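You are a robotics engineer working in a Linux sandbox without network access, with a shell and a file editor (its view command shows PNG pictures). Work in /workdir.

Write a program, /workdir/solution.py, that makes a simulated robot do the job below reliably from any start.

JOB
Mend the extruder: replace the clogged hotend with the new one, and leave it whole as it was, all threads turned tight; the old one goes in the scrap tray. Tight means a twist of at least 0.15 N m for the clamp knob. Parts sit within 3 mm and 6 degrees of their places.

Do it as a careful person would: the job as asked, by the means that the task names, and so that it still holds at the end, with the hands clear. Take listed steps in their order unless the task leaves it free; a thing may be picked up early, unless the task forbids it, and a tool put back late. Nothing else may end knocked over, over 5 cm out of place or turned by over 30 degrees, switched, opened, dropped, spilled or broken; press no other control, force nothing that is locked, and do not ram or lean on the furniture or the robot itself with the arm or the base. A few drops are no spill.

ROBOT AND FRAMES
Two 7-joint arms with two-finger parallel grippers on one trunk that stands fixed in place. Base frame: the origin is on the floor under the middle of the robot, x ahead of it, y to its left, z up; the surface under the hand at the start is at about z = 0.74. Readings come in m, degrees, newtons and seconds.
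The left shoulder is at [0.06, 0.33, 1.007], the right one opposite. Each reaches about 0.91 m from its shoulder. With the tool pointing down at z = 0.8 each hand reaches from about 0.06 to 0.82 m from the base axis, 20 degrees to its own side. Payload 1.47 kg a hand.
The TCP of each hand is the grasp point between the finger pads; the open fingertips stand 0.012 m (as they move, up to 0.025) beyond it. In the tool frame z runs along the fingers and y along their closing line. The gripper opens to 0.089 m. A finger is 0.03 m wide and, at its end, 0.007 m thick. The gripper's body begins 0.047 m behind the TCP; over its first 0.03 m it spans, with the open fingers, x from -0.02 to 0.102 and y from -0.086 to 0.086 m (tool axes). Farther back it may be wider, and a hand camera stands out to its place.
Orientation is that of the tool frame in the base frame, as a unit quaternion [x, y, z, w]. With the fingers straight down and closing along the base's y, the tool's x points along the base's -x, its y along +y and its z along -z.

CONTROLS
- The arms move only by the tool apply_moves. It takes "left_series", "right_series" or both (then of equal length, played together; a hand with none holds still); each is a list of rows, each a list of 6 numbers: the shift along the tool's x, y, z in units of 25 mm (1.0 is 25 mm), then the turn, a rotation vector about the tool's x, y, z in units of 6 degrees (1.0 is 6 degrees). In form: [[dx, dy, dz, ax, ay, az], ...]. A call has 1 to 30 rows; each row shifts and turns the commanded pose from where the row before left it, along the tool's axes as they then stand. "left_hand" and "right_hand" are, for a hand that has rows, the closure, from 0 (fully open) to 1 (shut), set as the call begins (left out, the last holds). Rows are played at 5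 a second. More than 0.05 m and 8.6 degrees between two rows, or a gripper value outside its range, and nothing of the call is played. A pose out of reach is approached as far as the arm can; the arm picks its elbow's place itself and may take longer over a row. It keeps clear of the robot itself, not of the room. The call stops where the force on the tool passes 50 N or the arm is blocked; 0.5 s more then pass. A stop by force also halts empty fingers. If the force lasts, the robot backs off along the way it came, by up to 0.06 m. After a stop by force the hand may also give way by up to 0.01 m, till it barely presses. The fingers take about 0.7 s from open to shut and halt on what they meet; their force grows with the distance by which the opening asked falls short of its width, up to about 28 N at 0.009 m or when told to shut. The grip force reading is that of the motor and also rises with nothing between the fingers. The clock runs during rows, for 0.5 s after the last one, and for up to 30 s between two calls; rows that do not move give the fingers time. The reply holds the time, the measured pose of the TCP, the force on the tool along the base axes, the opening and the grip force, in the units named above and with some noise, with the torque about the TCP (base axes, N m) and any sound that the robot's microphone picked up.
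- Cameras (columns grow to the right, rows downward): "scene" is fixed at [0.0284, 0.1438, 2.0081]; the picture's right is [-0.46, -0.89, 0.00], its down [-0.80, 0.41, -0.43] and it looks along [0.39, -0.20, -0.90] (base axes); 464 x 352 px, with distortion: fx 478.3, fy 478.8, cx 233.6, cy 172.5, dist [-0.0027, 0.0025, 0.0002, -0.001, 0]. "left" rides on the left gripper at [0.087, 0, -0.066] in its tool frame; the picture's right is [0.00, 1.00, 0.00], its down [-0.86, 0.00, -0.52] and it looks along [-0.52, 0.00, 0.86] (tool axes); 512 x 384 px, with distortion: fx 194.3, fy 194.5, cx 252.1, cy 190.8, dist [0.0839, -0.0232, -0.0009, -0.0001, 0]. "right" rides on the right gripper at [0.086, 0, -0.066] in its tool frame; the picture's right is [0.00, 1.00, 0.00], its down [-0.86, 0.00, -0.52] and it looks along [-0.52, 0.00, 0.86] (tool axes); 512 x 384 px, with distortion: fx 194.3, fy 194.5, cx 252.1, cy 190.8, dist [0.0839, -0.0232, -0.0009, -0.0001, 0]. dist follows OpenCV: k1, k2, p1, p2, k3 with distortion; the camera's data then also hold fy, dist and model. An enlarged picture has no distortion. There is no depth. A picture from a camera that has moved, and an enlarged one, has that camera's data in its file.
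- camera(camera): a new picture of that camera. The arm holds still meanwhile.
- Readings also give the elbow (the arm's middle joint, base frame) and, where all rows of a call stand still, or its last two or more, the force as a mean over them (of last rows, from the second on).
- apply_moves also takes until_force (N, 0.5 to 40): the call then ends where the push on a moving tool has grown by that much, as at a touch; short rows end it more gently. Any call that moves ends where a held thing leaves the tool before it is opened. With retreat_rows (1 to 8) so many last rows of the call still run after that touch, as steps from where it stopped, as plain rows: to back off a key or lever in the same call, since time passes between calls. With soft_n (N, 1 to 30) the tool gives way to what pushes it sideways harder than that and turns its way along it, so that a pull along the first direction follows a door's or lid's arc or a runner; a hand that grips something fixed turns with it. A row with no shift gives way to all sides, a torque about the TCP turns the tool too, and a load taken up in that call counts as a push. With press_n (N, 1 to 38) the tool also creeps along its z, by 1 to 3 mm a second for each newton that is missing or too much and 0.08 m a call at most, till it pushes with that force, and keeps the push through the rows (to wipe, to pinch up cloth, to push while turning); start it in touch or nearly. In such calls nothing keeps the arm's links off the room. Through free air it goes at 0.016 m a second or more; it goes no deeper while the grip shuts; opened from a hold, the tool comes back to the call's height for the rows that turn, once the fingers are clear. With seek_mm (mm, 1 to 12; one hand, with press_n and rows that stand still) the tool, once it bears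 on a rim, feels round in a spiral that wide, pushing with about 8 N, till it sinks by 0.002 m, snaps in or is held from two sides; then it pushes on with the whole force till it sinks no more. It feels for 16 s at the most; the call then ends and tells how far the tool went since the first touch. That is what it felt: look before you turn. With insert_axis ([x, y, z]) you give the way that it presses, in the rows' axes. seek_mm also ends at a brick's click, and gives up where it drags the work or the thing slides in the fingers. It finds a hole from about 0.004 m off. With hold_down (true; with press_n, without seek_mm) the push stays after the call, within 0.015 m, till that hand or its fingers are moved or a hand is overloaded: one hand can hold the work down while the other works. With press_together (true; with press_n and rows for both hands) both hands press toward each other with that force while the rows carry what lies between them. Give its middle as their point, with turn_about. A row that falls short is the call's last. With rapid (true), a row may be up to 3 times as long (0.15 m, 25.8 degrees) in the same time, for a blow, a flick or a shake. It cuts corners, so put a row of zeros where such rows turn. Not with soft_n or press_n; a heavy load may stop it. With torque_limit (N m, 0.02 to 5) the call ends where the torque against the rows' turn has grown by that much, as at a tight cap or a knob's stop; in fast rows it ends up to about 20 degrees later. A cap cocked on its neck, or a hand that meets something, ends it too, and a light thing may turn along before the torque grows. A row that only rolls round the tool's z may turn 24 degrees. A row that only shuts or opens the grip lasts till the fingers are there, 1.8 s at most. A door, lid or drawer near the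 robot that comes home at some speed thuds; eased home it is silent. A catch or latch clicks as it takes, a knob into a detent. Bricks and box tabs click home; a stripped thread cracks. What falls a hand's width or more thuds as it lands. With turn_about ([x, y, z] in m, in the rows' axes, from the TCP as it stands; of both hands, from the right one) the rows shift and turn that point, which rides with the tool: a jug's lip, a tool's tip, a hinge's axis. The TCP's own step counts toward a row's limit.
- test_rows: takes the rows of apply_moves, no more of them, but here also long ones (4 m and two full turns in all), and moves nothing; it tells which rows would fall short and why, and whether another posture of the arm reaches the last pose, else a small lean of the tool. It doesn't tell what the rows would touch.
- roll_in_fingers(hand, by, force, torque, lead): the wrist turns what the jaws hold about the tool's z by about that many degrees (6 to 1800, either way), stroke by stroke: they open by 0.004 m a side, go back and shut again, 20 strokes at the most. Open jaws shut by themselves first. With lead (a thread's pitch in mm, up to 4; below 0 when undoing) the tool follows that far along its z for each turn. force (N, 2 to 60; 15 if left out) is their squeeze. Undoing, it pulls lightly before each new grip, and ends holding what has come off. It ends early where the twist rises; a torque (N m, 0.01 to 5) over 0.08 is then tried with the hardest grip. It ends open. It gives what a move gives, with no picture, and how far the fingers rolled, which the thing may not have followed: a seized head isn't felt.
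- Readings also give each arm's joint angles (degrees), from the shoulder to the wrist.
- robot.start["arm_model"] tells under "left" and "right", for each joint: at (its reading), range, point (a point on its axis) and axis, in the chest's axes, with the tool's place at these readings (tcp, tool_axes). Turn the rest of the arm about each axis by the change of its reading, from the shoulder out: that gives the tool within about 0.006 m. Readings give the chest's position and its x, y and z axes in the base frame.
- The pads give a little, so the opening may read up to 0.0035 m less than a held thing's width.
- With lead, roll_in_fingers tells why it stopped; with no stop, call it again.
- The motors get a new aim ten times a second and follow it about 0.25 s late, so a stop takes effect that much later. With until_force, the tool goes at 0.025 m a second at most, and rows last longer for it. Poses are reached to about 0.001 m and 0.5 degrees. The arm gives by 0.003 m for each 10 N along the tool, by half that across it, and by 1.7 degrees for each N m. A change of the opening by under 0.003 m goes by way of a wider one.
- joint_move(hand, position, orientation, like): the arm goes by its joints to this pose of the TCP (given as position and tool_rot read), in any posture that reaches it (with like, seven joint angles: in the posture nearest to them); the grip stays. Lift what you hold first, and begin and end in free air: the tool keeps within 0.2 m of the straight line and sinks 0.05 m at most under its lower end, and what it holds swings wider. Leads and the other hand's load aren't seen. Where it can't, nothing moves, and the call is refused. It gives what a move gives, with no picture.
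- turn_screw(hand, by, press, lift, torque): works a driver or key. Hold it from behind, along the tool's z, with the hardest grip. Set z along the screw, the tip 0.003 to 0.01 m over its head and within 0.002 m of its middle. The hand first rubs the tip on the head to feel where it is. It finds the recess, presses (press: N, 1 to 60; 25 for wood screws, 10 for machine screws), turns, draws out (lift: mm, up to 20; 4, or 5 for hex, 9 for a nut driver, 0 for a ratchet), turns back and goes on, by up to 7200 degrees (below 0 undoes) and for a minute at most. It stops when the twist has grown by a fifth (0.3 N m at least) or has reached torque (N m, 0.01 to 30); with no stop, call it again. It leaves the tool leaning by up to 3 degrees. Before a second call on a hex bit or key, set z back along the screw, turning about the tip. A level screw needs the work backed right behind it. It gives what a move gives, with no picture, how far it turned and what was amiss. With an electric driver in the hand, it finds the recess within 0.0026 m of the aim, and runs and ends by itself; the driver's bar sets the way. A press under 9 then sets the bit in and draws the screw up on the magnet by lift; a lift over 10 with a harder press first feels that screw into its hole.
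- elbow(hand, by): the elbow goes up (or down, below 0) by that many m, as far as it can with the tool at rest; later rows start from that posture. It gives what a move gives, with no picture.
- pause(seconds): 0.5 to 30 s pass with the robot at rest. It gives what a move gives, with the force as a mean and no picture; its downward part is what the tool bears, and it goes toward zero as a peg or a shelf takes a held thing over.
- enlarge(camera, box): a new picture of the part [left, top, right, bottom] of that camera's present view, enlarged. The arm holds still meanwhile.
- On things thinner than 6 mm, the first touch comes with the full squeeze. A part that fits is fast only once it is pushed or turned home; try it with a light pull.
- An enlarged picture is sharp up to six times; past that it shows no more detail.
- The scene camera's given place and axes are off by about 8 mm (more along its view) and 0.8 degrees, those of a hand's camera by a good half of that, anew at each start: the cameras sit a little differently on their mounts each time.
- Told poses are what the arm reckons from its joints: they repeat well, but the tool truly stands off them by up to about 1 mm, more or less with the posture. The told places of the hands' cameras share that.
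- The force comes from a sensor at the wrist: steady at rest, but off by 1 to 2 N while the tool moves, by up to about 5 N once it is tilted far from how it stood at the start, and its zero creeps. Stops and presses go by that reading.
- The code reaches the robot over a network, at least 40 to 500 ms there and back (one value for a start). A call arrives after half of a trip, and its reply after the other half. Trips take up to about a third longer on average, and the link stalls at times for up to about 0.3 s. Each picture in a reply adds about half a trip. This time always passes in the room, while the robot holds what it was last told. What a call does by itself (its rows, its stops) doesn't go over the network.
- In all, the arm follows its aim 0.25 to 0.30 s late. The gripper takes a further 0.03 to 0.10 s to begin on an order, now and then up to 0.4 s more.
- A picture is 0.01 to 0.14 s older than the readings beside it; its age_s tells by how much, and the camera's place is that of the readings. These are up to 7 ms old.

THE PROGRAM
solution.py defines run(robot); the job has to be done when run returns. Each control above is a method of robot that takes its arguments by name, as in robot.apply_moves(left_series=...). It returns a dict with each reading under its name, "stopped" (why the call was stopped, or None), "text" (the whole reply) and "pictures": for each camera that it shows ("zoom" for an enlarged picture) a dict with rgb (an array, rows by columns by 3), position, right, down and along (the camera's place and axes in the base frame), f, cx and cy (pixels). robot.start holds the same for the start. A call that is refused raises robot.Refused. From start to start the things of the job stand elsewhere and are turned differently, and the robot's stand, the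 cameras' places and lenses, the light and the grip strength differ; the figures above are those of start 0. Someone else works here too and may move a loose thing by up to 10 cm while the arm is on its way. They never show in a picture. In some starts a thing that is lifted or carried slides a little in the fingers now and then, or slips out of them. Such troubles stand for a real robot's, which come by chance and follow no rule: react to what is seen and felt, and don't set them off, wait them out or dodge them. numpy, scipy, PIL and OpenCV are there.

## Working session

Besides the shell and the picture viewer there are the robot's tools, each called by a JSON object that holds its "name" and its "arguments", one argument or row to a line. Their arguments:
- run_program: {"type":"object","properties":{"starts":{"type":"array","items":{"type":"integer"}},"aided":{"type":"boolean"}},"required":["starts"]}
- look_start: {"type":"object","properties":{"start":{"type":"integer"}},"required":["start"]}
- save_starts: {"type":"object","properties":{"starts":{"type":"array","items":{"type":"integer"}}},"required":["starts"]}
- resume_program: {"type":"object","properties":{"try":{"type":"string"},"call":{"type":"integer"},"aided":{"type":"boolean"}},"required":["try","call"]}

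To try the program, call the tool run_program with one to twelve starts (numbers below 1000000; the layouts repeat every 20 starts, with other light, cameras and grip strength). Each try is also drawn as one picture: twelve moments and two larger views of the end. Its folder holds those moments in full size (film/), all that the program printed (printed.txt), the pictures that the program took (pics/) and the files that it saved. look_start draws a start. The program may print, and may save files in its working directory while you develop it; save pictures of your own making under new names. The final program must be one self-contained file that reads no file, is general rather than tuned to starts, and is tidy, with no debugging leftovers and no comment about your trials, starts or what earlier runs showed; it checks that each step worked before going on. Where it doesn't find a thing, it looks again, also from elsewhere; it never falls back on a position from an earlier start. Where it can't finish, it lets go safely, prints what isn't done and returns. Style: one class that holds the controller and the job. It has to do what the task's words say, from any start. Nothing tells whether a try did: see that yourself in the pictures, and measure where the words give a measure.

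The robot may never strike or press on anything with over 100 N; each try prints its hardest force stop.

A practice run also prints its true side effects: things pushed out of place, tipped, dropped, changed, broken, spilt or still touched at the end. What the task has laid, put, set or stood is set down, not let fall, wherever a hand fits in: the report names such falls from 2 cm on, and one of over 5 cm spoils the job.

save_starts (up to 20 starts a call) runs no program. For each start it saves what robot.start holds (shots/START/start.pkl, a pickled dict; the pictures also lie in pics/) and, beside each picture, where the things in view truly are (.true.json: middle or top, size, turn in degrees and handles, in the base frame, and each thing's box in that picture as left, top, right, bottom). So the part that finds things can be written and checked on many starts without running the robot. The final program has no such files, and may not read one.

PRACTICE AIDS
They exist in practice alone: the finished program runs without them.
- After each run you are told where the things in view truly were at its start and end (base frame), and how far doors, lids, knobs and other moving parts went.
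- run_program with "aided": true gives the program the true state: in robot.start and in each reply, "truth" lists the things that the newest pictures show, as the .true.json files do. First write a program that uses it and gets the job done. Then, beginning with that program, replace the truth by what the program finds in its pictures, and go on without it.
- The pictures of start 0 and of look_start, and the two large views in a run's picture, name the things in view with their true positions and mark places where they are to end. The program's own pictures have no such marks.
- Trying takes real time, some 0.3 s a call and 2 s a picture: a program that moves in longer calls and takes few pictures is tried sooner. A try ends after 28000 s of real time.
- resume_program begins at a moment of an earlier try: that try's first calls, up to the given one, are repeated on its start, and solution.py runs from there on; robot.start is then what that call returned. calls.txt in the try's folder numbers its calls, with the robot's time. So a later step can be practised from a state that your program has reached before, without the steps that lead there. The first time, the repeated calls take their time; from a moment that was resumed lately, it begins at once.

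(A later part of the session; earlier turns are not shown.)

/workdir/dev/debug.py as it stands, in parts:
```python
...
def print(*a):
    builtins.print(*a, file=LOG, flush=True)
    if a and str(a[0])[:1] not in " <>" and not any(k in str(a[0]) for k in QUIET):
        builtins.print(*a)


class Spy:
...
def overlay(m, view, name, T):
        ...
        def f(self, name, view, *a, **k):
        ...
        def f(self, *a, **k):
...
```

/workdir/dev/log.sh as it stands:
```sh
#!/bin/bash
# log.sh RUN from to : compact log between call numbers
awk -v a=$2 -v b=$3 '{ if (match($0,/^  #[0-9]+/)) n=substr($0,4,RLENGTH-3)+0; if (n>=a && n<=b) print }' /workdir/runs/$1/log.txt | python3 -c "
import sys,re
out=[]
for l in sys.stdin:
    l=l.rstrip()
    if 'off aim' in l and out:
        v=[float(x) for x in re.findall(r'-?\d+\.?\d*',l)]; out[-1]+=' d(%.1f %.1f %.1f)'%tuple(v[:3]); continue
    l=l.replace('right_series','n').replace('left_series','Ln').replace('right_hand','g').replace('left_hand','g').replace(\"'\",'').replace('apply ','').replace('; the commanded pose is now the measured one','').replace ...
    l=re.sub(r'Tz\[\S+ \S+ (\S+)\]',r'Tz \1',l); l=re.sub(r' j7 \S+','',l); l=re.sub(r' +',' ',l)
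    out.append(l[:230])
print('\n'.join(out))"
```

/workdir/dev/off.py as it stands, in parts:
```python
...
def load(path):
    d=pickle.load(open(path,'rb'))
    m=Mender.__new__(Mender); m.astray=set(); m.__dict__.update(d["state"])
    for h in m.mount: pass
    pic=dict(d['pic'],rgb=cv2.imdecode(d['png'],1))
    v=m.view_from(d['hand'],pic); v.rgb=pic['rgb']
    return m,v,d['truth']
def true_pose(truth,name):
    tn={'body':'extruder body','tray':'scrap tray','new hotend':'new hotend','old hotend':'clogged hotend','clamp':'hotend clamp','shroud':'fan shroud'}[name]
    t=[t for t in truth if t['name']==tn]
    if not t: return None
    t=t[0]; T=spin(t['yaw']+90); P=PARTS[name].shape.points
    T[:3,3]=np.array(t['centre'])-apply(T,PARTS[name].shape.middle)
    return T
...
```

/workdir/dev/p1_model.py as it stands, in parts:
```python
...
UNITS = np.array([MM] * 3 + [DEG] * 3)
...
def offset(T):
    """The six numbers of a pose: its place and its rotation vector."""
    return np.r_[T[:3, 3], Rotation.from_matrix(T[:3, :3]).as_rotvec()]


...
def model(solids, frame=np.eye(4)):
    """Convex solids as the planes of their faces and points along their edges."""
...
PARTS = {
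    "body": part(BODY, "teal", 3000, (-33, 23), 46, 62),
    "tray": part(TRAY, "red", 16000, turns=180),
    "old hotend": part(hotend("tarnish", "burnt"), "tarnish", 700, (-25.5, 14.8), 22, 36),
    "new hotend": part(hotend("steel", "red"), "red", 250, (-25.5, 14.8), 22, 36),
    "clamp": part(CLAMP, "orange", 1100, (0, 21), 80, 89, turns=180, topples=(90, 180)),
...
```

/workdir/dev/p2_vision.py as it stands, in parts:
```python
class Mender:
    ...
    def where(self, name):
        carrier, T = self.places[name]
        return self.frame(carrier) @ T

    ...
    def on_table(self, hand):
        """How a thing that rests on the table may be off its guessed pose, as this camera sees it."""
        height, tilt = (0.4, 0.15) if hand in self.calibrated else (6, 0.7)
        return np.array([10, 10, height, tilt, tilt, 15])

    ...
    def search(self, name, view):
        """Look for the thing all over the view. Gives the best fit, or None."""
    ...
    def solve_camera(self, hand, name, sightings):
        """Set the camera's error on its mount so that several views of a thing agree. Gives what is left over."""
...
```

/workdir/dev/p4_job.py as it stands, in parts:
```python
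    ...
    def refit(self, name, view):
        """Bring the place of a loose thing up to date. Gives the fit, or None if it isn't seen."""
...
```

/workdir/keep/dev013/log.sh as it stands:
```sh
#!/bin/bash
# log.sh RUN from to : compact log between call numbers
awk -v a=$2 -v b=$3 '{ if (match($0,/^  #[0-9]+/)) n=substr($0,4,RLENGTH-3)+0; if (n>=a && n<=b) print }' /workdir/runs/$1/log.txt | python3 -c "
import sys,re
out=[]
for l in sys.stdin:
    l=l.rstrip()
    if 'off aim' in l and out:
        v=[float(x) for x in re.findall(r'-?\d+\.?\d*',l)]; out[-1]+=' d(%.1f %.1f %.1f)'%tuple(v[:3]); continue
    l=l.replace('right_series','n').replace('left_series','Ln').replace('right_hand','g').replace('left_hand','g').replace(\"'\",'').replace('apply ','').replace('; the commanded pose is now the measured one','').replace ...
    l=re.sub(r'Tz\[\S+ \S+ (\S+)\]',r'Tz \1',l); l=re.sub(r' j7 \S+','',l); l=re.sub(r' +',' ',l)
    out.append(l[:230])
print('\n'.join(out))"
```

```bash
cd /workdir/dev; export OMP_NUM_THREADS=1 OPENBLAS_NUM_THREADS=1; grep -c DROP ../runs/023_*/log.txt; echo ---17; grep -n "DROP" ../runs/023_start17/log.txt; ./log.sh 023_start17 68 96 | grep -v "^< \|^> see" | cut -c1-170 | head -70
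```

```text
../runs/023_start0/log.txt:10
../runs/023_start12/log.txt:10
../runs/023_start14/log.txt:4
../runs/023_start17/log.txt:1
../runs/023_start19/log.txt:10
../runs/023_start3/log.txt:10
../runs/023_start6/log.txt:8
../runs/023_start8/log.txt:5
---17
100:DROP left knob aside 0.3 from 63 mm, off body 35 (call 46)
 #68 t161 {rapid: True n: 6} p[486.3 -154.2 899.8] ely -0.07 F[0.1 0.0 0.1] Tz 0.0 gap35.1/0.0 d(-0.2 -0.1 -0.2)
> spot right left knob (after call 68)
 fit(0.1s) left knob #70: edge 0.10 cover 0.03 [499.2 -177.0 739.9 | 14.3 -0.0 -0.0]
 fit(0.0s) left knob #70: edge 0.06 cover 0.03 [498.7 -177.2 743.5 | 14.2 -0.1 0.0]
 search(2.7s) left knob #70: edge 0.69 cover 0.84 [461.8 -114.1 747.6 | -76.6 -86.2 -161.4]
 #71 t166 {g: 0.606 rapid: True n: 6} p[494.1 -166.4 838.1] ely -0.13 F[-0.2 0.5 -1.0] Tz 0.0 gap35.1/0.0 d(-0.1 -0.6 0.1)
 fit(0.1s) left knob #72: edge 1.00 cover 0.60 [460.9 -115.5 749.1 | -161.9 -87.1 -76.5]
 search(0.9s) left knob #72: none
The left knob is not where it was expected.
> find right left knob (after call 72)
> spot right left knob (after call 72)
 #74 t169 {rapid: True n: 6} p[486.8 -153.3 900.3] ely -0.07 F[-0.6 -0.1 0.0] Tz -0.01 gap35.1/0.0 d(0.2 0.5 0.3)
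> spot right left knob (after call 74)
 fit(0.1s) left knob #76: edge 0.07 cover 0.03 [499.2 -177.0 739.9 | 14.3 0.0 -0.0]
 fit(0.0s) left knob #76: edge 0.06 cover 0.03 [498.7 -177.2 743.4 | 14.2 -0.1 -0.0]
 search(2.6s) left knob #76: edge 0.89 cover 0.79 [463.3 -115.6 745.1 | -67.1 83.0 -5.7]
 #77 t175 {g: 0.606 rapid: True n: 6} p[492.4 -168.5 837.6] ely -0.13 F[0.3 0.4 -1.0] Tz 0.03 gap35.1/0.0 d(0.0 0.4 -0.4)
 fit(0.0s) left knob #78: edge 0.00 cover 0.00 [463.3 -115.6 745.1 | 118.6 -83.1 -0.0]
 search(1.5s) left knob #78: none
The left knob is not where it was expected.
> find right left knob (after call 78)
> spot right left knob (after call 78)
 #80 t179 {rapid: True n: 6} p[485.9 -156.5 899.6] ely -0.07 F[0.0 0.1 -0.4] Tz -0.01 gap35.1/0.0 d(0.3 -0.0 -0.4)
> spot right left knob (after call 80)
 fit(0.1s) left knob #82: edge 0.10 cover 0.04 [499.1 -177.0 739.9 | 14.3 0.0 0.0]
 fit(0.0s) left knob #82: edge 0.00 cover 0.04 [498.8 -177.1 743.9 | 14.2 -0.0 0.0]
 search(2.6s) left knob #82: edge 0.87 cover 0.79 [463.5 -115.3 745.4 | -109.3 80.9 -47.4]
 #83 t184 {g: 0.606 rapid: True n: 6} p[492.2 -169.1 837.9] ely -0.13 F[-0.1 0.9 -0.5] Tz 0.01 gap35.1/0.0 d(-0.3 -0.4 -0.1)
 fit(0.0s) left knob #84: edge 0.00 cover 0.00 [463.5 -115.3 745.4 | 118.5 -83.9 -0.0]
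 search(0.9s) left knob #84: none
The left knob is not where it was expected.
> find right left knob (after call 84)
> spot right left knob (after call 84)
 #86 t187 {rapid: True n: 6} p[485.9 -156.3 900.3] ely -0.07 F[-0.1 0.3 -0.2] Tz -0.01 gap35.1/0.0 d(0.1 -0.0 0.3)
> spot right left knob (after call 86)
 fit(0.1s) left knob #88: edge 0.08 cover 0.04 [499.2 -177.0 740.0 | 14.3 0.0 -0.0]
 fit(0.0s) left knob #88: edge 0.06 cover 0.03 [498.7 -177.2 743.4 | 14.2 -0.1 -0.0]
 search(2.5s) left knob #88: edge 0.88 cover 0.80 [463.6 -115.2 743.9 | -54.3 83.1 6.9]
 #89 t192 {g: 0.606 rapid: True n: 6} p[492.9 -168.4 838.0] ely -0.14 F[0.3 0.8 -0.6] Tz 0.03 gap35.1/0.0 d(0.1 0.1 0.0)
 fit(0.0s) left knob #90: edge 0.00 cover 0.00 [463.6 -115.2 743.9 | 118.7 -83.2 0.0]
 search(1.4s) left knob #90: none
The left knob is not where it was expected.
> find right left knob (after call 90)
> spot right left knob (after call 90)
 #92 t196 {rapid: True n: 6} p[485.4 -156.0 900.4] ely -0.07 F[0.4 -0.2 0.0] Tz 0.0 gap35.1/0.0 d(-0.6 0.1 0.4)
> spot right left knob (after call 92)
 fit(0.1s) left knob #94: edge 0.08 cover 0.04 [499.2 -177.0 739.8 | 14.3 -0.0 -0.0]
 fit(0.0s) left knob #94: edge 0.04 cover 0.03 [498.7 -177.2 743.4 | 14.2 -0.1 0.0]
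 search(2.7s) left knob #94: edge 0.89 cover 0.80 [463.4 -115.3 744.3 | 129.8 -82.9 -10.9]
Stopped: the left knob did not stay where it was seen.
Not done: the left knob has not been taken off.
Not done: the right knob has not been taken off.
Not done: the shroud has not been taken off.
Not done: the clamp has not been taken off.
Not done: the old hotend has not been put in the scrap tray.
Not done: the new hotend has not been fitted.
Not done: the clamp has not been fitted.
Not done: the shroud has not been fitted.
Not done: the left knob has not been fitted.
Not done: the right knob has not been fitted.
 #95 t200 {n: 1} p[485.4 -156.0 900.2] ely -0.07 F[0.0 0.2 0.0] Tz 0.0 gap35.1/0.0 mean[-0.09 0.09 -0.07] d(-0.5 0.0 0.1)
```

```bash
cd /workdir/dev; echo ---8; grep -n "DROP" ../runs/023_start8/log.txt; ./log.sh 023_start8 138 186 | grep -v "^ #" | cut -c1-150 | head -70
```

```text
---8
116:DROP left knob aside 1.0 from 35 mm, off body 116 (call 56)
237:DROP right knob aside 0.3 from 60 mm, off body 45 (call 98)
321:DROP shroud aside 0.6 from 58 mm, off body 118 (call 122)
365:DROP clamp aside 1.0 from 36 mm, off body 199 (call 134)
409:DROP old hotend tray 1.0 from 28 mm, off body 215 (call 146)
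> see right clamp (after call 139)
 fit(0.1s) clamp #140: edge 1.00 cover 0.77 [628.3 -276.6 720.8 | -14.4 0.0 -0.0]
< see True
> is_at clamp aside (after call 140)
< is_at True
> bring old hotend tray (after call 140)
> come_to old hotend tray (after call 140)
> see right old hotend (after call 141)
 fit(0.1s) body #142: edge 0.80 cover 0.61 [673.8 -80.2 740.1 | -15.2 0.1 0.0]
 fit(0.2s) old hotend #142: edge 0.93 cover 0.41 [673.4 -80.3 738.3 | -15.8 -0.0 0.2]
< see True
> is_at old hotend tray (after call 142)
< is_at False
> pick right old hotend (after call 142)
> lower right (after call 142)
< lower 0.00025465856434403467
> put right old hotend tray (after call 145)
> set_aside right old hotend left (after call 145)
DROP old hotend tray 1.0 from 28 mm off body 215 (call 146)
The old hotend has slipped out of the fingers.
 LOST right old hotend (after call 148)
> come_to old hotend tray (after call 148)
> calibrate left (after call 148)
 fit(0.1s) tray #151: edge 0.62 cover 0.88 [623.3 105.1 732.4 | 41.3 0.1 0.1]
 search(0.7s) tray #151: edge 0.87 cover 0.90 [620.6 108.1 733.0 | 41.2 0.6 -0.2]
 fit(0.1s) tray #151: edge 0.86 cover 0.90 [620.5 108.1 733.0 | 41.2 0.7 -0.2]
 fit(0.1s) tray #154: edge 0.70 cover 0.89 [621.5 106.0 732.4 | 41.4 0.3 -1.8]
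 search(0.7s) tray #154: edge 0.77 cover 0.88 [622.8 104.9 734.0 | 41.2 0.2 0.3]
 fit(0.1s) tray #154: edge 0.77 cover 0.88 [622.7 104.9 734.0 | 41.2 0.3 0.4]
 fit(0.1s) tray #157: edge 0.75 cover 0.62 [620.7 105.9 730.7 | 40.4 -1.5 1.3]
 fit(0.1s) tray #157: edge 0.73 cover 0.62 [620.8 105.9 730.8 | 40.1 -1.8 1.6]
 fit(0.1s) tray #160: edge 0.63 cover 0.93 [623.1 108.2 731.3 | 40.9 0.0 -0.1]
 search(0.7s) tray #160: edge 0.80 cover 0.93 [623.8 111.3 734.6 | 41.3 0.1 0.3]
 fit(0.1s) tray #160: edge 0.80 cover 0.93 [623.8 111.3 734.6 | 41.3 0.1 0.4]
> solve_camera left tray (after call 161)
 camera left [-0.77 4.6 -3.83 -0.29 -0.07 1.12] 2.82
< solve_camera 0.002815481244105906
 fit(0.1s) tray #163: edge 0.83 cover 0.92 [620.5 108.0 733.1 | 41.3 0.1 0.3]
 fit(0.1s) tray #163: edge 0.82 cover 0.92 [620.6 108.0 733.0 | 41.3 0.1 0.4]
 fit(0.1s) tray #166: edge 0.67 cover 0.90 [621.2 105.9 732.1 | 41.4 0.3 -1.6]
 search(0.7s) tray #166: edge 0.76 cover 0.90 [622.5 104.9 733.9 | 41.2 0.2 0.3]
 fit(0.1s) tray #166: edge 0.76 cover 0.90 [622.5 104.9 733.9 | 41.2 0.2 0.4]
 fit(0.1s) tray #169: edge 0.75 cover 0.61 [621.1 106.2 730.7 | 40.5 -1.5 1.2]
 fit(0.1s) tray #169: edge 0.75 cover 0.61 [621.1 106.1 730.7 | 40.3 -1.7 1.4]
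 fit(0.1s) tray #172: edge 0.68 cover 0.93 [623.1 107.9 731.4 | 41.1 -0.0 0.0]
 search(0.7s) tray #172: edge 0.80 cover 0.93 [623.6 111.0 734.6 | 41.3 0.2 0.3]
 fit(0.1s) tray #172: edge 0.80 cover 0.93 [623.6 111.0 734.7 | 41.3 0.1 0.4]
> solve_camera left tray (after call 173)
 camera left [-0.73 4.59 -3.88 -0.28 0. 0.48] 2.42
< solve_camera 0.002423566707891877
 fit(0.1s) tray #175: edge 0.83 cover 0.91 [620.5 108.1 733.4 | 41.3 0.1 0.3]
 fit(0.1s) tray #175: edge 0.83 cover 0.91 [620.5 108.1 733.3 | 41.3 0.1 0.5]
 fit(0.1s) tray #178: edge 0.65 cover 0.91 [620.7 106.1 731.9 | 41.4 0.2 -1.2]
 search(0.8s) tray #178: edge 0.76 cover 0.90 [622.2 104.8 734.0 | 41.2 0.3 0.3]
 fit(0.1s) tray #178: edge 0.77 cover 0.90 [622.1 104.9 733.9 | 41.2 0.2 0.5]
 fit(0.1s) tray #181: edge 0.73 cover 0.61 [620.8 106.2 730.7 | 40.4 -1.5 1.3]
 fit(0.1s) tray #181: edge 0.71 cover 0.61 [621.0 106.1 730.9 | 40.0 -2.0 1.6]
 fit(0.1s) tray #184: edge 0.61 cover 0.92 [622.8 107.7 731.0 | 40.8 0.2 0.3]
 search(0.7s) tray #184: edge 0.80 cover 0.92 [623.3 111.4 734.8 | 41.3 0.0 0.4]
 fit(0.1s) tray #184: edge 0.80 cover 0.92 [623.3 111.4 734.8 | 41.3 0.1 0.3]
> solve_camera left tray (after call 185)
 camera left [-0.62 4.97 -3.81 -0.12 0.01 0.23] 2.41
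< solve_camera 0.0024091772892051865
Stopped: the left cameras views of the tray did not agree.
Not done: the old hotend has not been put in the scrap tray.
Not done: the new hotend has not been fitted.
Not done: the clamp has not been fitted.
Not done: the shroud has not been fitted.
Not done: the left knob has not been fitted.
Not done: the right knob has not been fitted.
```

```bash
cd /workdir/runs/023_start8; python3 -c "
import cv2,numpy as np
ims=[cv2.resize(cv2.imread(f'o{n}.jpg'),(640,480)) for n in (151,154,157,160)]
cv2.imwrite('/workdir/pics/m.png',np.vstack([np.hstack(ims[:2]),np.hstack(ims[2:])]))"; cd ../023_start17; python3 -c "
import cv2,numpy as np
ims=[cv2.resize(cv2.imread(f'o{n:03d}.jpg'),(512,384)) for n in (70,72,76,78)]
cv2.imwrite('/workdir/pics/m2.png',np.vstack([np.hstack(ims[:2]),np.hstack(ims[2:])]))"; cd /workdir; grep -h "camera left\|camera right" runs/01[2-9]_*/log.txt runs/023*/log.txt | awk '{print $2, $NF}' | sort | awk '{a[$1]=a[$1]" "$2} END{for(k in a) print k, a[k]}'
```

```text
left  0.2 0.48 0.51 0.52 0.57 0.93 1.06 1.41 2.41 2.42 2.68 2.82 3.29 3.76
solve_camera  123) 125) 125) 127) 131) 132) 135) 135) 135) 137) 149) 161) 173) 185) 19) 19) 19) 19) 21) 21) 21) 21) 21) 21) 21) 21) 21) 21) 21) 21) 21) 21) 21) 21) 21) 21) 21) 21) 21) 21) 21) 21) 21) 21) 21) 21) 21) 21) 21) 21) 21) 21) 21) 21) 21) 21) 21) 21) 22) 22) 23) 23) 23) 23) 23) 23) 23) 23) 23) 23) 23) 23) 23) 24) 25) 25) 25) 25) 25) 26) 34)
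right  0.08 0.12 0.15 0.17 0.18 0.19 0.21 0.21 0.22 0.24 0.25 0.26 0.26 0.27 0.27 0.27 0.27 0.28 0.28 0.28 0.29 0.29 0.29 0.3 0.31 0.31 0.31 0.31 0.31 0.32 0.32 0.32 0.33 0.33 0.35 0.36 0.36 0.36 0.36 0.37 0.38 0.38 0.4 0.43 0.46 0.47 0.49 0.49 0.49 0.53 0.55 0.67 0.7 0.83 0.85
```

View /workdir/pics/m.png

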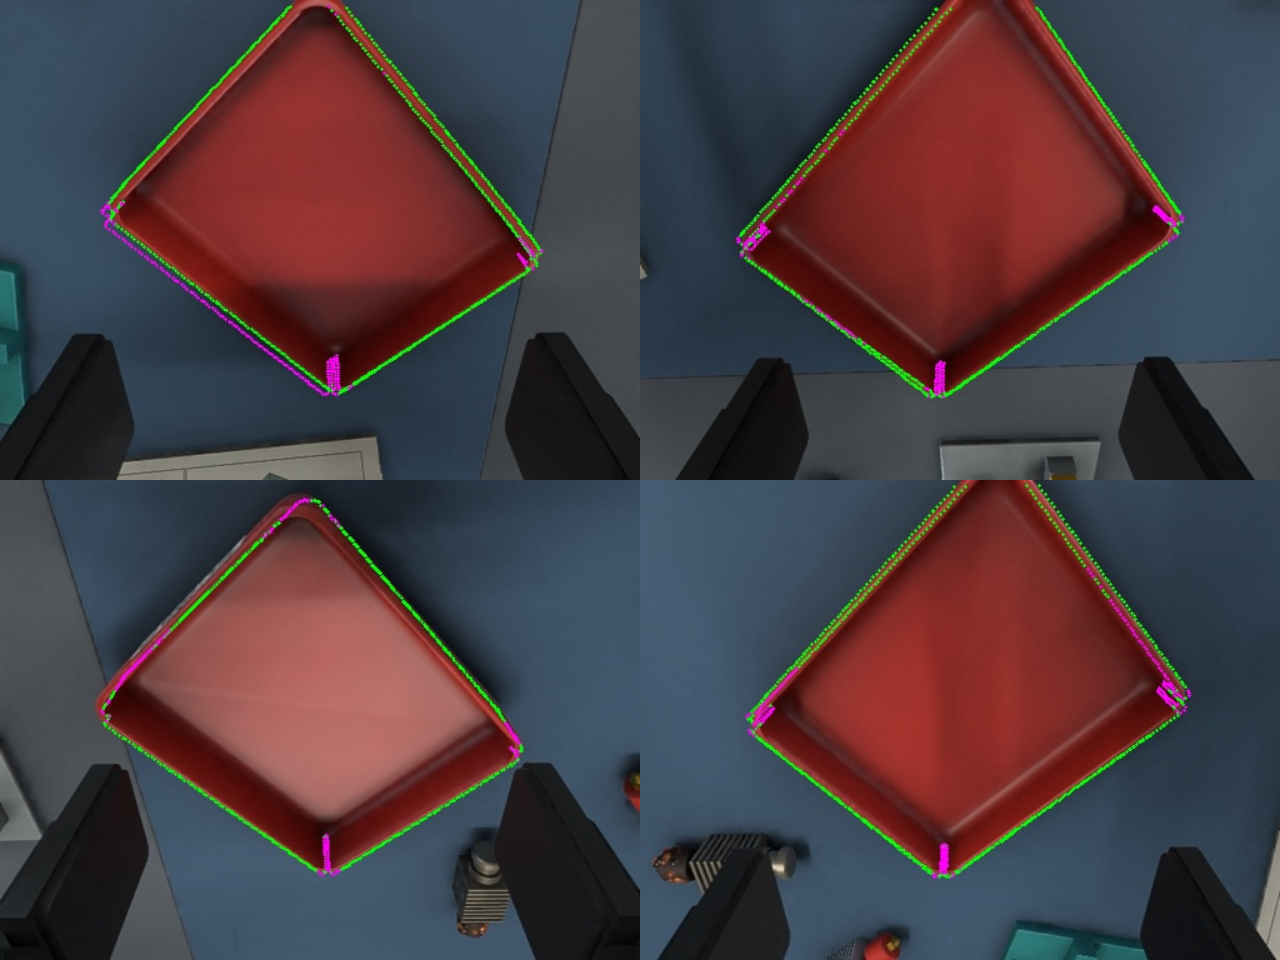

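View /workdir/pics/m2.png

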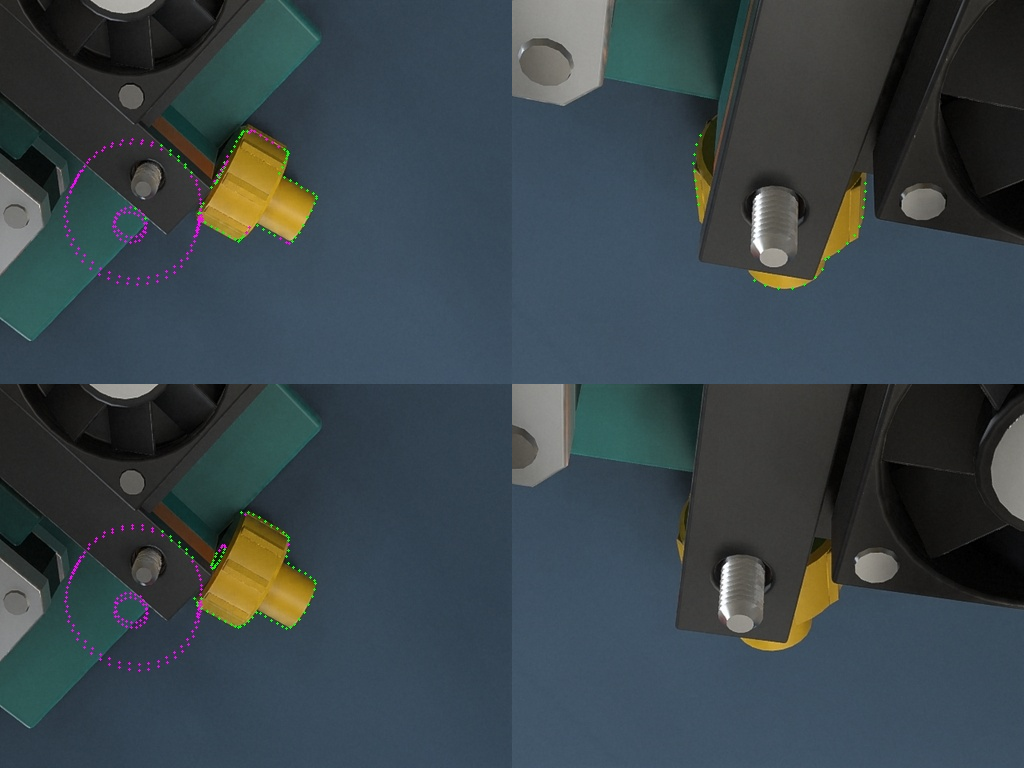

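```bash
cd /workdir/dev; cat off.py; grep -l "> calibrate left" ../runs/0[12]*/log.txt | wc -l; for f in $(grep -l "camera left" ../runs/01[2-9]*/log.txt ../runs/02*/log.txt); do echo $f $(grep -c . $f) $(grep "  camera left" $f | tr -s ' ' | tr '\n' ';'); done; python3 -c "
import json,glob
p=sorted(glob.glob('/workdir/shots/8/**/*.true.json',recursive=True))[0]
for t in (lambda d: d if isinstance(d,list) else d.get('things',d))(json.load(open(p))):
    if 'scrap' in t['name']: print(t)"
```

```text
import pickle,json,time,sys,glob,os
src=lambda *f:''.join(open('/workdir/dev/'+x).read() for x in f)
exec(src('p1_model.py','p2_vision.py','p3_motion.py','p4_job.py'))
_d=src('debug.py'); exec(_d[_d.index('def show'):_d.index('def instrument')])
sys.path.insert(0,'/workdir/dev')
from mont import mont
def load(path):
    d=pickle.load(open(path,'rb'))
    m=Mender.__new__(Mender); m.astray=set(); m.__dict__.update(d["state"])
    for h in m.mount: pass
    pic=dict(d['pic'],rgb=cv2.imdecode(d['png'],1))
    v=m.view_from(d['hand'],pic); v.rgb=pic['rgb']
    return m,v,d['truth']
def true_pose(truth,name):
    tn={'body':'extruder body','tray':'scrap tray','new hotend':'new hotend','old hotend':'clogged hotend','clamp':'hotend clamp','shroud':'fan shroud'}[name]
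    t=[t for t in truth if t['name']==tn]
    if not t: return None
    t=t[0]; T=spin(t['yaw']+90); P=PARTS[name].shape.points
    T[:3,3]=np.array(t['centre'])-apply(T,PARTS[name].shape.middle)
    return T
def err(name,T,true):
    if true is None: return 'no truth'
    per=PARTS[name].turns; mid=PARTS[name].shape.middle
    ya=(np.degrees(np.arctan2(T[1,0],T[0,0])-np.arctan2(true[1,0],true[0,0]))+per/2)%per-per/2
    return f'{norm((apply(T,mid)-apply(true,mid))[:2])*1000:3.0f}mm{ya:4.0f}'
9
../runs/013_start27/log.txt 929 camera left [-2.11 -7.61 3.61 -0.36 0.23 -0.07] 3.29; camera left [-1.48 -6.2 -1.15 0.01 0.55 -0.37] 0.51;
../runs/013_start32/log.txt 891 camera left [ 5.8 1.44 5.47 0.84 -0.76 2.82] 2.68; camera left [ 7.34 -3.97 4.9 -0.56 -1.18 4.11] 3.76; camera left [ 4.92 1.51 5.02 0.87 -0.21 2.07] 0.48;
../runs/013_start33/log.txt 829 camera left [ 0.75 -3.1 -1.2 -0.3 -0.08 -0.13] 1.41;
../runs/015_start47/log.txt 814 camera left [-0.46 0.52 5.26 0.25 0.39 -0.24] 0.93;
../runs/015_start48/log.txt 1008 camera left [ 2.62 4.63 1.52 -0.39 -0.02 -0.32] 0.2;
../runs/015_start49/log.txt 888 camera left [ 4. -3.63 -3.77 -0.51 -1.03 0.81] 1.06;
../runs/016_start53/log.txt 846 camera left [ 4.33 -7.98 -6.75 -1.37 0.52 -0.51] 0.57;
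../runs/016_start57/log.txt 835 camera left [ 2.77 -1.14 -13.24 -0.38 0.47 -1.12] 0.52;
../runs/023_start8/log.txt 492 camera left [-0.77 4.6 -3.83 -0.29 -0.07 1.12] 2.82; camera left [-0.73 4.59 -3.88 -0.28 0. 0.48] 2.42; camera left [-0.62 4.97 -3.81 -0.12 0.01 0.23] 2.41;
{'name': 'scrap', 'top': [0.622, 0.107, 0.744], 'size': [0.104, 0.124], 'yaw': 131.0}
{'name': 'scrap tray', 'centre': [0.622, 0.107, 0.754], 'size': [0.11, 0.13, 0.028], 'yaw': 131.0, 'tilt': 0, 'foot_top_z': [0.74, 0.768], 'box': [149, 161, 237, 237]}
```

```bash
cd /workdir/dev; export OMP_NUM_THREADS=1 OPENBLAS_NUM_THREADS=1; cat > t18.py <<'EOF'
from off import *
import re
# tray views of the calibrated right camera: overlay of the true pose and of the fit
ims=[]
for run in sorted(glob.glob('/workdir/runs/015_*')+glob.glob('/workdir/runs/023_*')):
    log=open(run+'/log.txt').read()
    k=re.search(r'> scrap right.*?tray #(\d+)',log,re.S)
    if not k: continue
    p=f'{run}/v{int(k[1]):03d}r.pkl'
    if not os.path.exists(p): continue
    m,v,truth=load(p); T=true_pose(truth,'tray')
    if T is None: continue
    fit=m.fit('tray',v,T,np.array([3,3,3,1,1,2]))
    print(p[14:],f'{fit.edge:.2f} {fit.cover:.2f}',np.round(fit.change/UNITS,1))
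    ims.append(overlay(m,v,'tray',fit.T))
cv2.imwrite('/workdir/pics/m.png',np.vstack([np.hstack([cv2.resize(i,(640,480)) for i in ims[j:j+2]]) for j in (0,2)]))
m,v,truth=load('/workdir/runs/023_start8/v157l.pkl'); print(v.rgb.shape)
cv2.imwrite('/workdir/pics/m2.png',v.rgb[...,::-1])
EOF
python3 t18.py
```

```text
015_start37/v112r.pkl 0.73 0.81 [ 0.7 -0.6 -0.9  0.5  0.1 -0.7]
015_start38/v112r.pkl 0.79 0.94 [ 0.7 -0.4 -0.5  0.8 -0.2  0.1]
015_start39/v110r.pkl 0.64 0.79 [-1.7 -0.5 -1.3  0.3 -0.4 -0.6]
015_start42/v118r.pkl 0.89 0.86 [-1.6  1.4 -1.9  0.   0.2  0.1]
015_start43/v112r.pkl 0.83 0.83 [-1.4  3.2 -0.6 -0.7 -0.4 -0.3]
015_start44/v119r.pkl 0.81 0.87 [ 0.4  1.4 -2.2 -0.3  0.1  0.3]
015_start45/v128r.pkl 0.85 0.90 [-0.6  1.1 -1.1 -0.3  0.1  0.2]
015_start46/v129r.pkl 0.69 0.71 [-1.5  0.1 -1.  -0.2 -0.2 -0.1]
015_start50/v112r.pkl 0.78 0.88 [ 0.9  0.1 -0.7  0.1 -0.3  0.2]
023_start19/v179r.pkl 0.65 0.75 [-2.   0.8 -0.7  0.1 -0.5 -0.3]
023_start3/v166r.pkl 0.74 0.83 [-0.6  1.5 -1.2 -0.  -0.5 -0.1]
023_start6/v168r.pkl 0.70 0.77 [-0.8 -0.5 -0.9 -0.1 -0.1 -0.3]
(384, 512, 3)
```

View /workdir/pics/m.png

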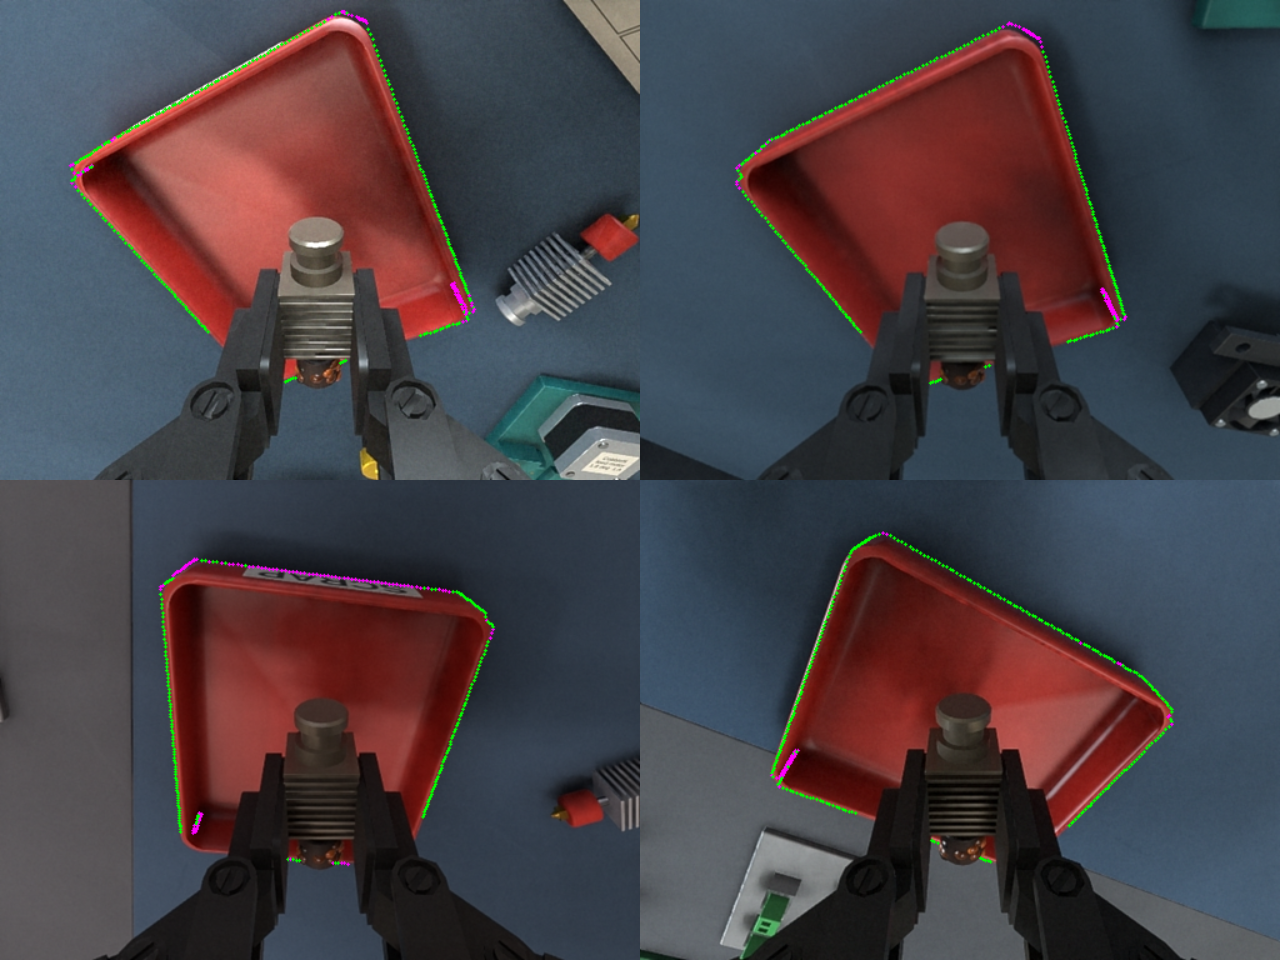

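```bash
cd /workdir/dev; export OMP_NUM_THREADS=1 OPENBLAS_NUM_THREADS=1; cat > t19.py <<'EOF'
from off import *
import re, itertools
def tray(R, wall=3, foot=0):
    angle = np.radians([0, 45, 90])
    def ring(r):
        pts=[]
        for k,(sx,sy) in enumerate(((1,1),(-1,1),(-1,-1),(1,-1))):
            a=np.radians(90*k+np.array([0,30,60,90]))
            pts+=list(np.c_[sx*(65-R)+r*np.cos(a), sy*(55-R)+r*np.sin(a)])
        return np.array(pts)
    o,i=ring(R),ring(R-wall)
    n=len(o)
    return model([(o,(foot,4),"red","red",True)]+[(np.array([i[k],o[k],o[(k+1)%n],i[(k+1)%n]]),(4,28),"red","red",True) for k in range(n)])
if __name__=='__main__':
  views=[]
  for run in sorted(glob.glob('/workdir/runs/01[56]_*')+glob.glob('/workdir/runs/023_*')):
    log=open(run+'/log.txt').read()
    k=re.search(r'> scrap right.*?tray #(\d+)',log,re.S)
    if not k: continue
    p=f'{run}/v{int(k[1]):03d}r.pkl'
    if not os.path.exists(p): continue
    m,v,truth=load(p); T=true_pose(truth,'tray')
    if T is not None: views.append((m,v,T))
  for R,foot in ((None,0),(6,0),(8,0),(10,0),(12,0),(8,1),(8,2),(8,3)):
    if R: PARTS['tray'].shape=tray(R,foot=foot)
    r=np.array([[f.edge,f.cover,*(f.change/UNITS)] for m,v,T in views for f in [m.fit('tray',v,T,np.array([3,3,3,1,1,2]))]])
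    print(R,foot,len(r),np.round(r.mean(0),2),np.round(r.std(0),2))
EOF
python3 t19.py
```

```text
None 0 23 [ 0.78  0.85 -0.5   0.59 -1.02  0.08 -0.03 -0.22] [0.08 0.06 0.8  1.12 0.54 0.44 0.36 0.37]
6 0 23 [ 0.86  0.84 -0.5   0.55 -1.04  0.15  0.03 -0.18] [0.07 0.06 0.78 1.03 0.53 0.46 0.35 0.41]
8 0 23 [ 0.92  0.84 -0.3   0.56 -0.95  0.08  0.07 -0.19] [0.06 0.06 0.68 0.91 0.49 0.42 0.3  0.45]
10 0 23 [ 0.89  0.84 -0.05  0.49 -0.76  0.11  0.16 -0.2 ] [0.08 0.06 0.7  0.87 0.62 0.46 0.31 0.46]
12 0 23 [ 0.83  0.84  0.15  0.53 -0.64  0.1   0.14 -0.17] [0.07 0.06 0.83 0.87 0.66 0.4  0.38 0.39]
8 1 23 [ 0.92  0.84 -0.26  0.52 -0.92  0.06  0.05 -0.2 ] [0.06 0.06 0.68 0.86 0.48 0.42 0.26 0.45]
8 2 23 [ 0.92  0.84 -0.22  0.48 -0.91  0.05  0.04 -0.19] [0.06 0.06 0.68 0.81 0.48 0.43 0.26 0.45]
8 3 23 [ 0.95  0.84 -0.24  0.52 -0.93  0.02  0.12 -0.15] [0.05 0.06 0.69 0.91 0.51 0.47 0.34 0.47]
```

```bash
cd /workdir/dev; export OMP_NUM_THREADS=1 OPENBLAS_NUM_THREADS=1; cat > t20.py <<'EOF'
from t19 import *
rounds=[]
for f in sorted(glob.glob('/workdir/runs/01[3-9]*/log.txt')+glob.glob('/workdir/runs/02*/log.txt')):
    log=open(f).read()
    if 'camera left' not in log: continue
    part=log[log.index('> calibrate left'):log.rindex('camera left')]
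    for r in part.split('> solve_camera')[:-1]:
        ns=sorted({int(n) for n in re.findall(r'fit\S* tray #(\d+)',r)})
        rounds.append([f'{f[:-8]}/v{n:03d}l.pkl' for n in ns])
def run(paths,second):
    L=[load(p) for p in paths]
    m=L[0][0]; m.error['left']=np.eye(4); s=[]
    for mm,v,truth in L:
        v.T=v.told
        fit=m.refit('tray',v)
        if fit: s.append((v,m.fit('tray',v,fit.T,m.on_table('left'))))
    res=m.solve_camera('left','tray',s)
    for _ in range(second):
        for v,_ in s: v.T=v.told@m.error['left']
        s=[(v,m.fit('tray',v,m.where('tray'),np.array([3,3,3,.5,.5,1]))) for v,_ in s]
        res=m.solve_camera('left','tray',s)
    T=true_pose(truth,'tray')
    return f"{res*1000:4.1f} {np.round(offset(m.error['left'])/UNITS,1)} {err('tray',m.where('tray'),T)} e{min(f.edge for _,f in s):.2f}"
PARTS['tray'].shape=tray(8,foot=2)
for paths in rounds:
    print(paths[0][14:30].ljust(16),run(paths,0).ljust(56),'|',run(paths,1))
EOF
python3 t20.py
```

```text
013_start27/v113  0.8 [ 0.7 -5.8  1.3  0.4 -0.   1.2]   2mm  -1 e0.75     |  0.4 [-1.5 -5.7  1.3  0.4  0.5 -0.2]   2mm   0 e0.87
013_start27/v125  1.0 [ 0.5 -7.   1.3  0.1  0.1  1. ]   2mm  -1 e0.84     |  0.2 [-2.4 -6.   1.3  0.3  0.8 -0.5]   1mm   0 e0.86
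013_start32/v115  2.2 [-0.1 -3.1 10.4 -0.1  1.  -0.4]   1mm   1 e0.88     |  1.6 [-0.8 -3.6 10.6 -0.2  1.3 -0.4]   1mm   1 e0.86
013_start32/v127  1.6 [ 0.1 -3.6 10.8 -0.2  1.1 -0.7]   1mm   1 e0.88     |  0.9 [-0.8 -4.1 10.8 -0.3  1.4 -0.7]   1mm   1 e0.85
013_start32/v139  0.7 [-2.1 -4.1 10.4 -0.3  1.8 -1.1]   1mm   1 e0.86     |  0.8 [-2.  -4.  10.7 -0.3  1.7 -1.1]   1mm   2 e0.86
013_start33/v115  1.3 [ 0.1 -4.1  0.3 -0.1  0.5 -0.5]   0mm   0 e0.77     |  0.3 [-1.  -4.1  0.4 -0.3  0.6 -0.8]   1mm   1 e0.79
015_start47/v117  0.4 [-0.1  0.4  7.7  0.4  0.1  0.2]   1mm  -0 e0.83     |  0.4 [0.3 0.4 7.8 0.4 0.  0.3]   1mm  -0 e0.89
015_start48/v125  2.4 [ 5.   3.2  3.  -0.4 -1.   1. ]   1mm  -1 e0.73     |  0.3 [ 2.7  3.7  3.3 -0.4 -0.1 -0.3]   0mm   0 e0.93
015_start49/v125  1.5 [ 5.6 -3.9 -1.6 -0.3 -1.5  1.8]   1mm  -2 e0.83     |  1.1 [ 0.3 -3.1 -1.5 -0.2 -0.1 -0.5]   1mm   1 e0.84
016_start53/v121  0.4 [ 3.3 -7.  -4.4 -0.9  0.8 -0.7]   1mm   1 e0.91     |  0.4 [ 3.3 -7.  -4.4 -0.9  0.8 -0.7]   1mm   1 e0.92
016_start57/v122  0.7 [  2.1  -1.6 -10.8  -0.3   0.6  -0.6]   1mm  -0 e0.90 |  0.6 [  2.2  -1.6 -10.8  -0.3   0.6  -0.5]   1mm  -0 e0.88
023_start8/v151l  1.8 [ 1.4  4.3 -3.4  0.3 -0.5  1.4]   2mm  -1 e0.83     |  0.7 [-0.6  4.2 -1.9 -0.1 -0.   0.5]   1mm  -0 e0.88
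023_start8/v163l  1.7 [ 2.2  3.4 -2.9 -0.2 -0.8  0.6]   0mm  -1 e0.77     |  0.4 [-0.6  4.  -2.1 -0.2  0.   0. ]   1mm   0 e0.91
023_start8/v175l  1.6 [ 0.7  3.5 -3.  -0.1 -0.4  0.1]   0mm  -0 e0.74     |  0.5 [-0.7  4.2 -2.1 -0.1  0.1 -0.1]   1mm   0 e0.89
```

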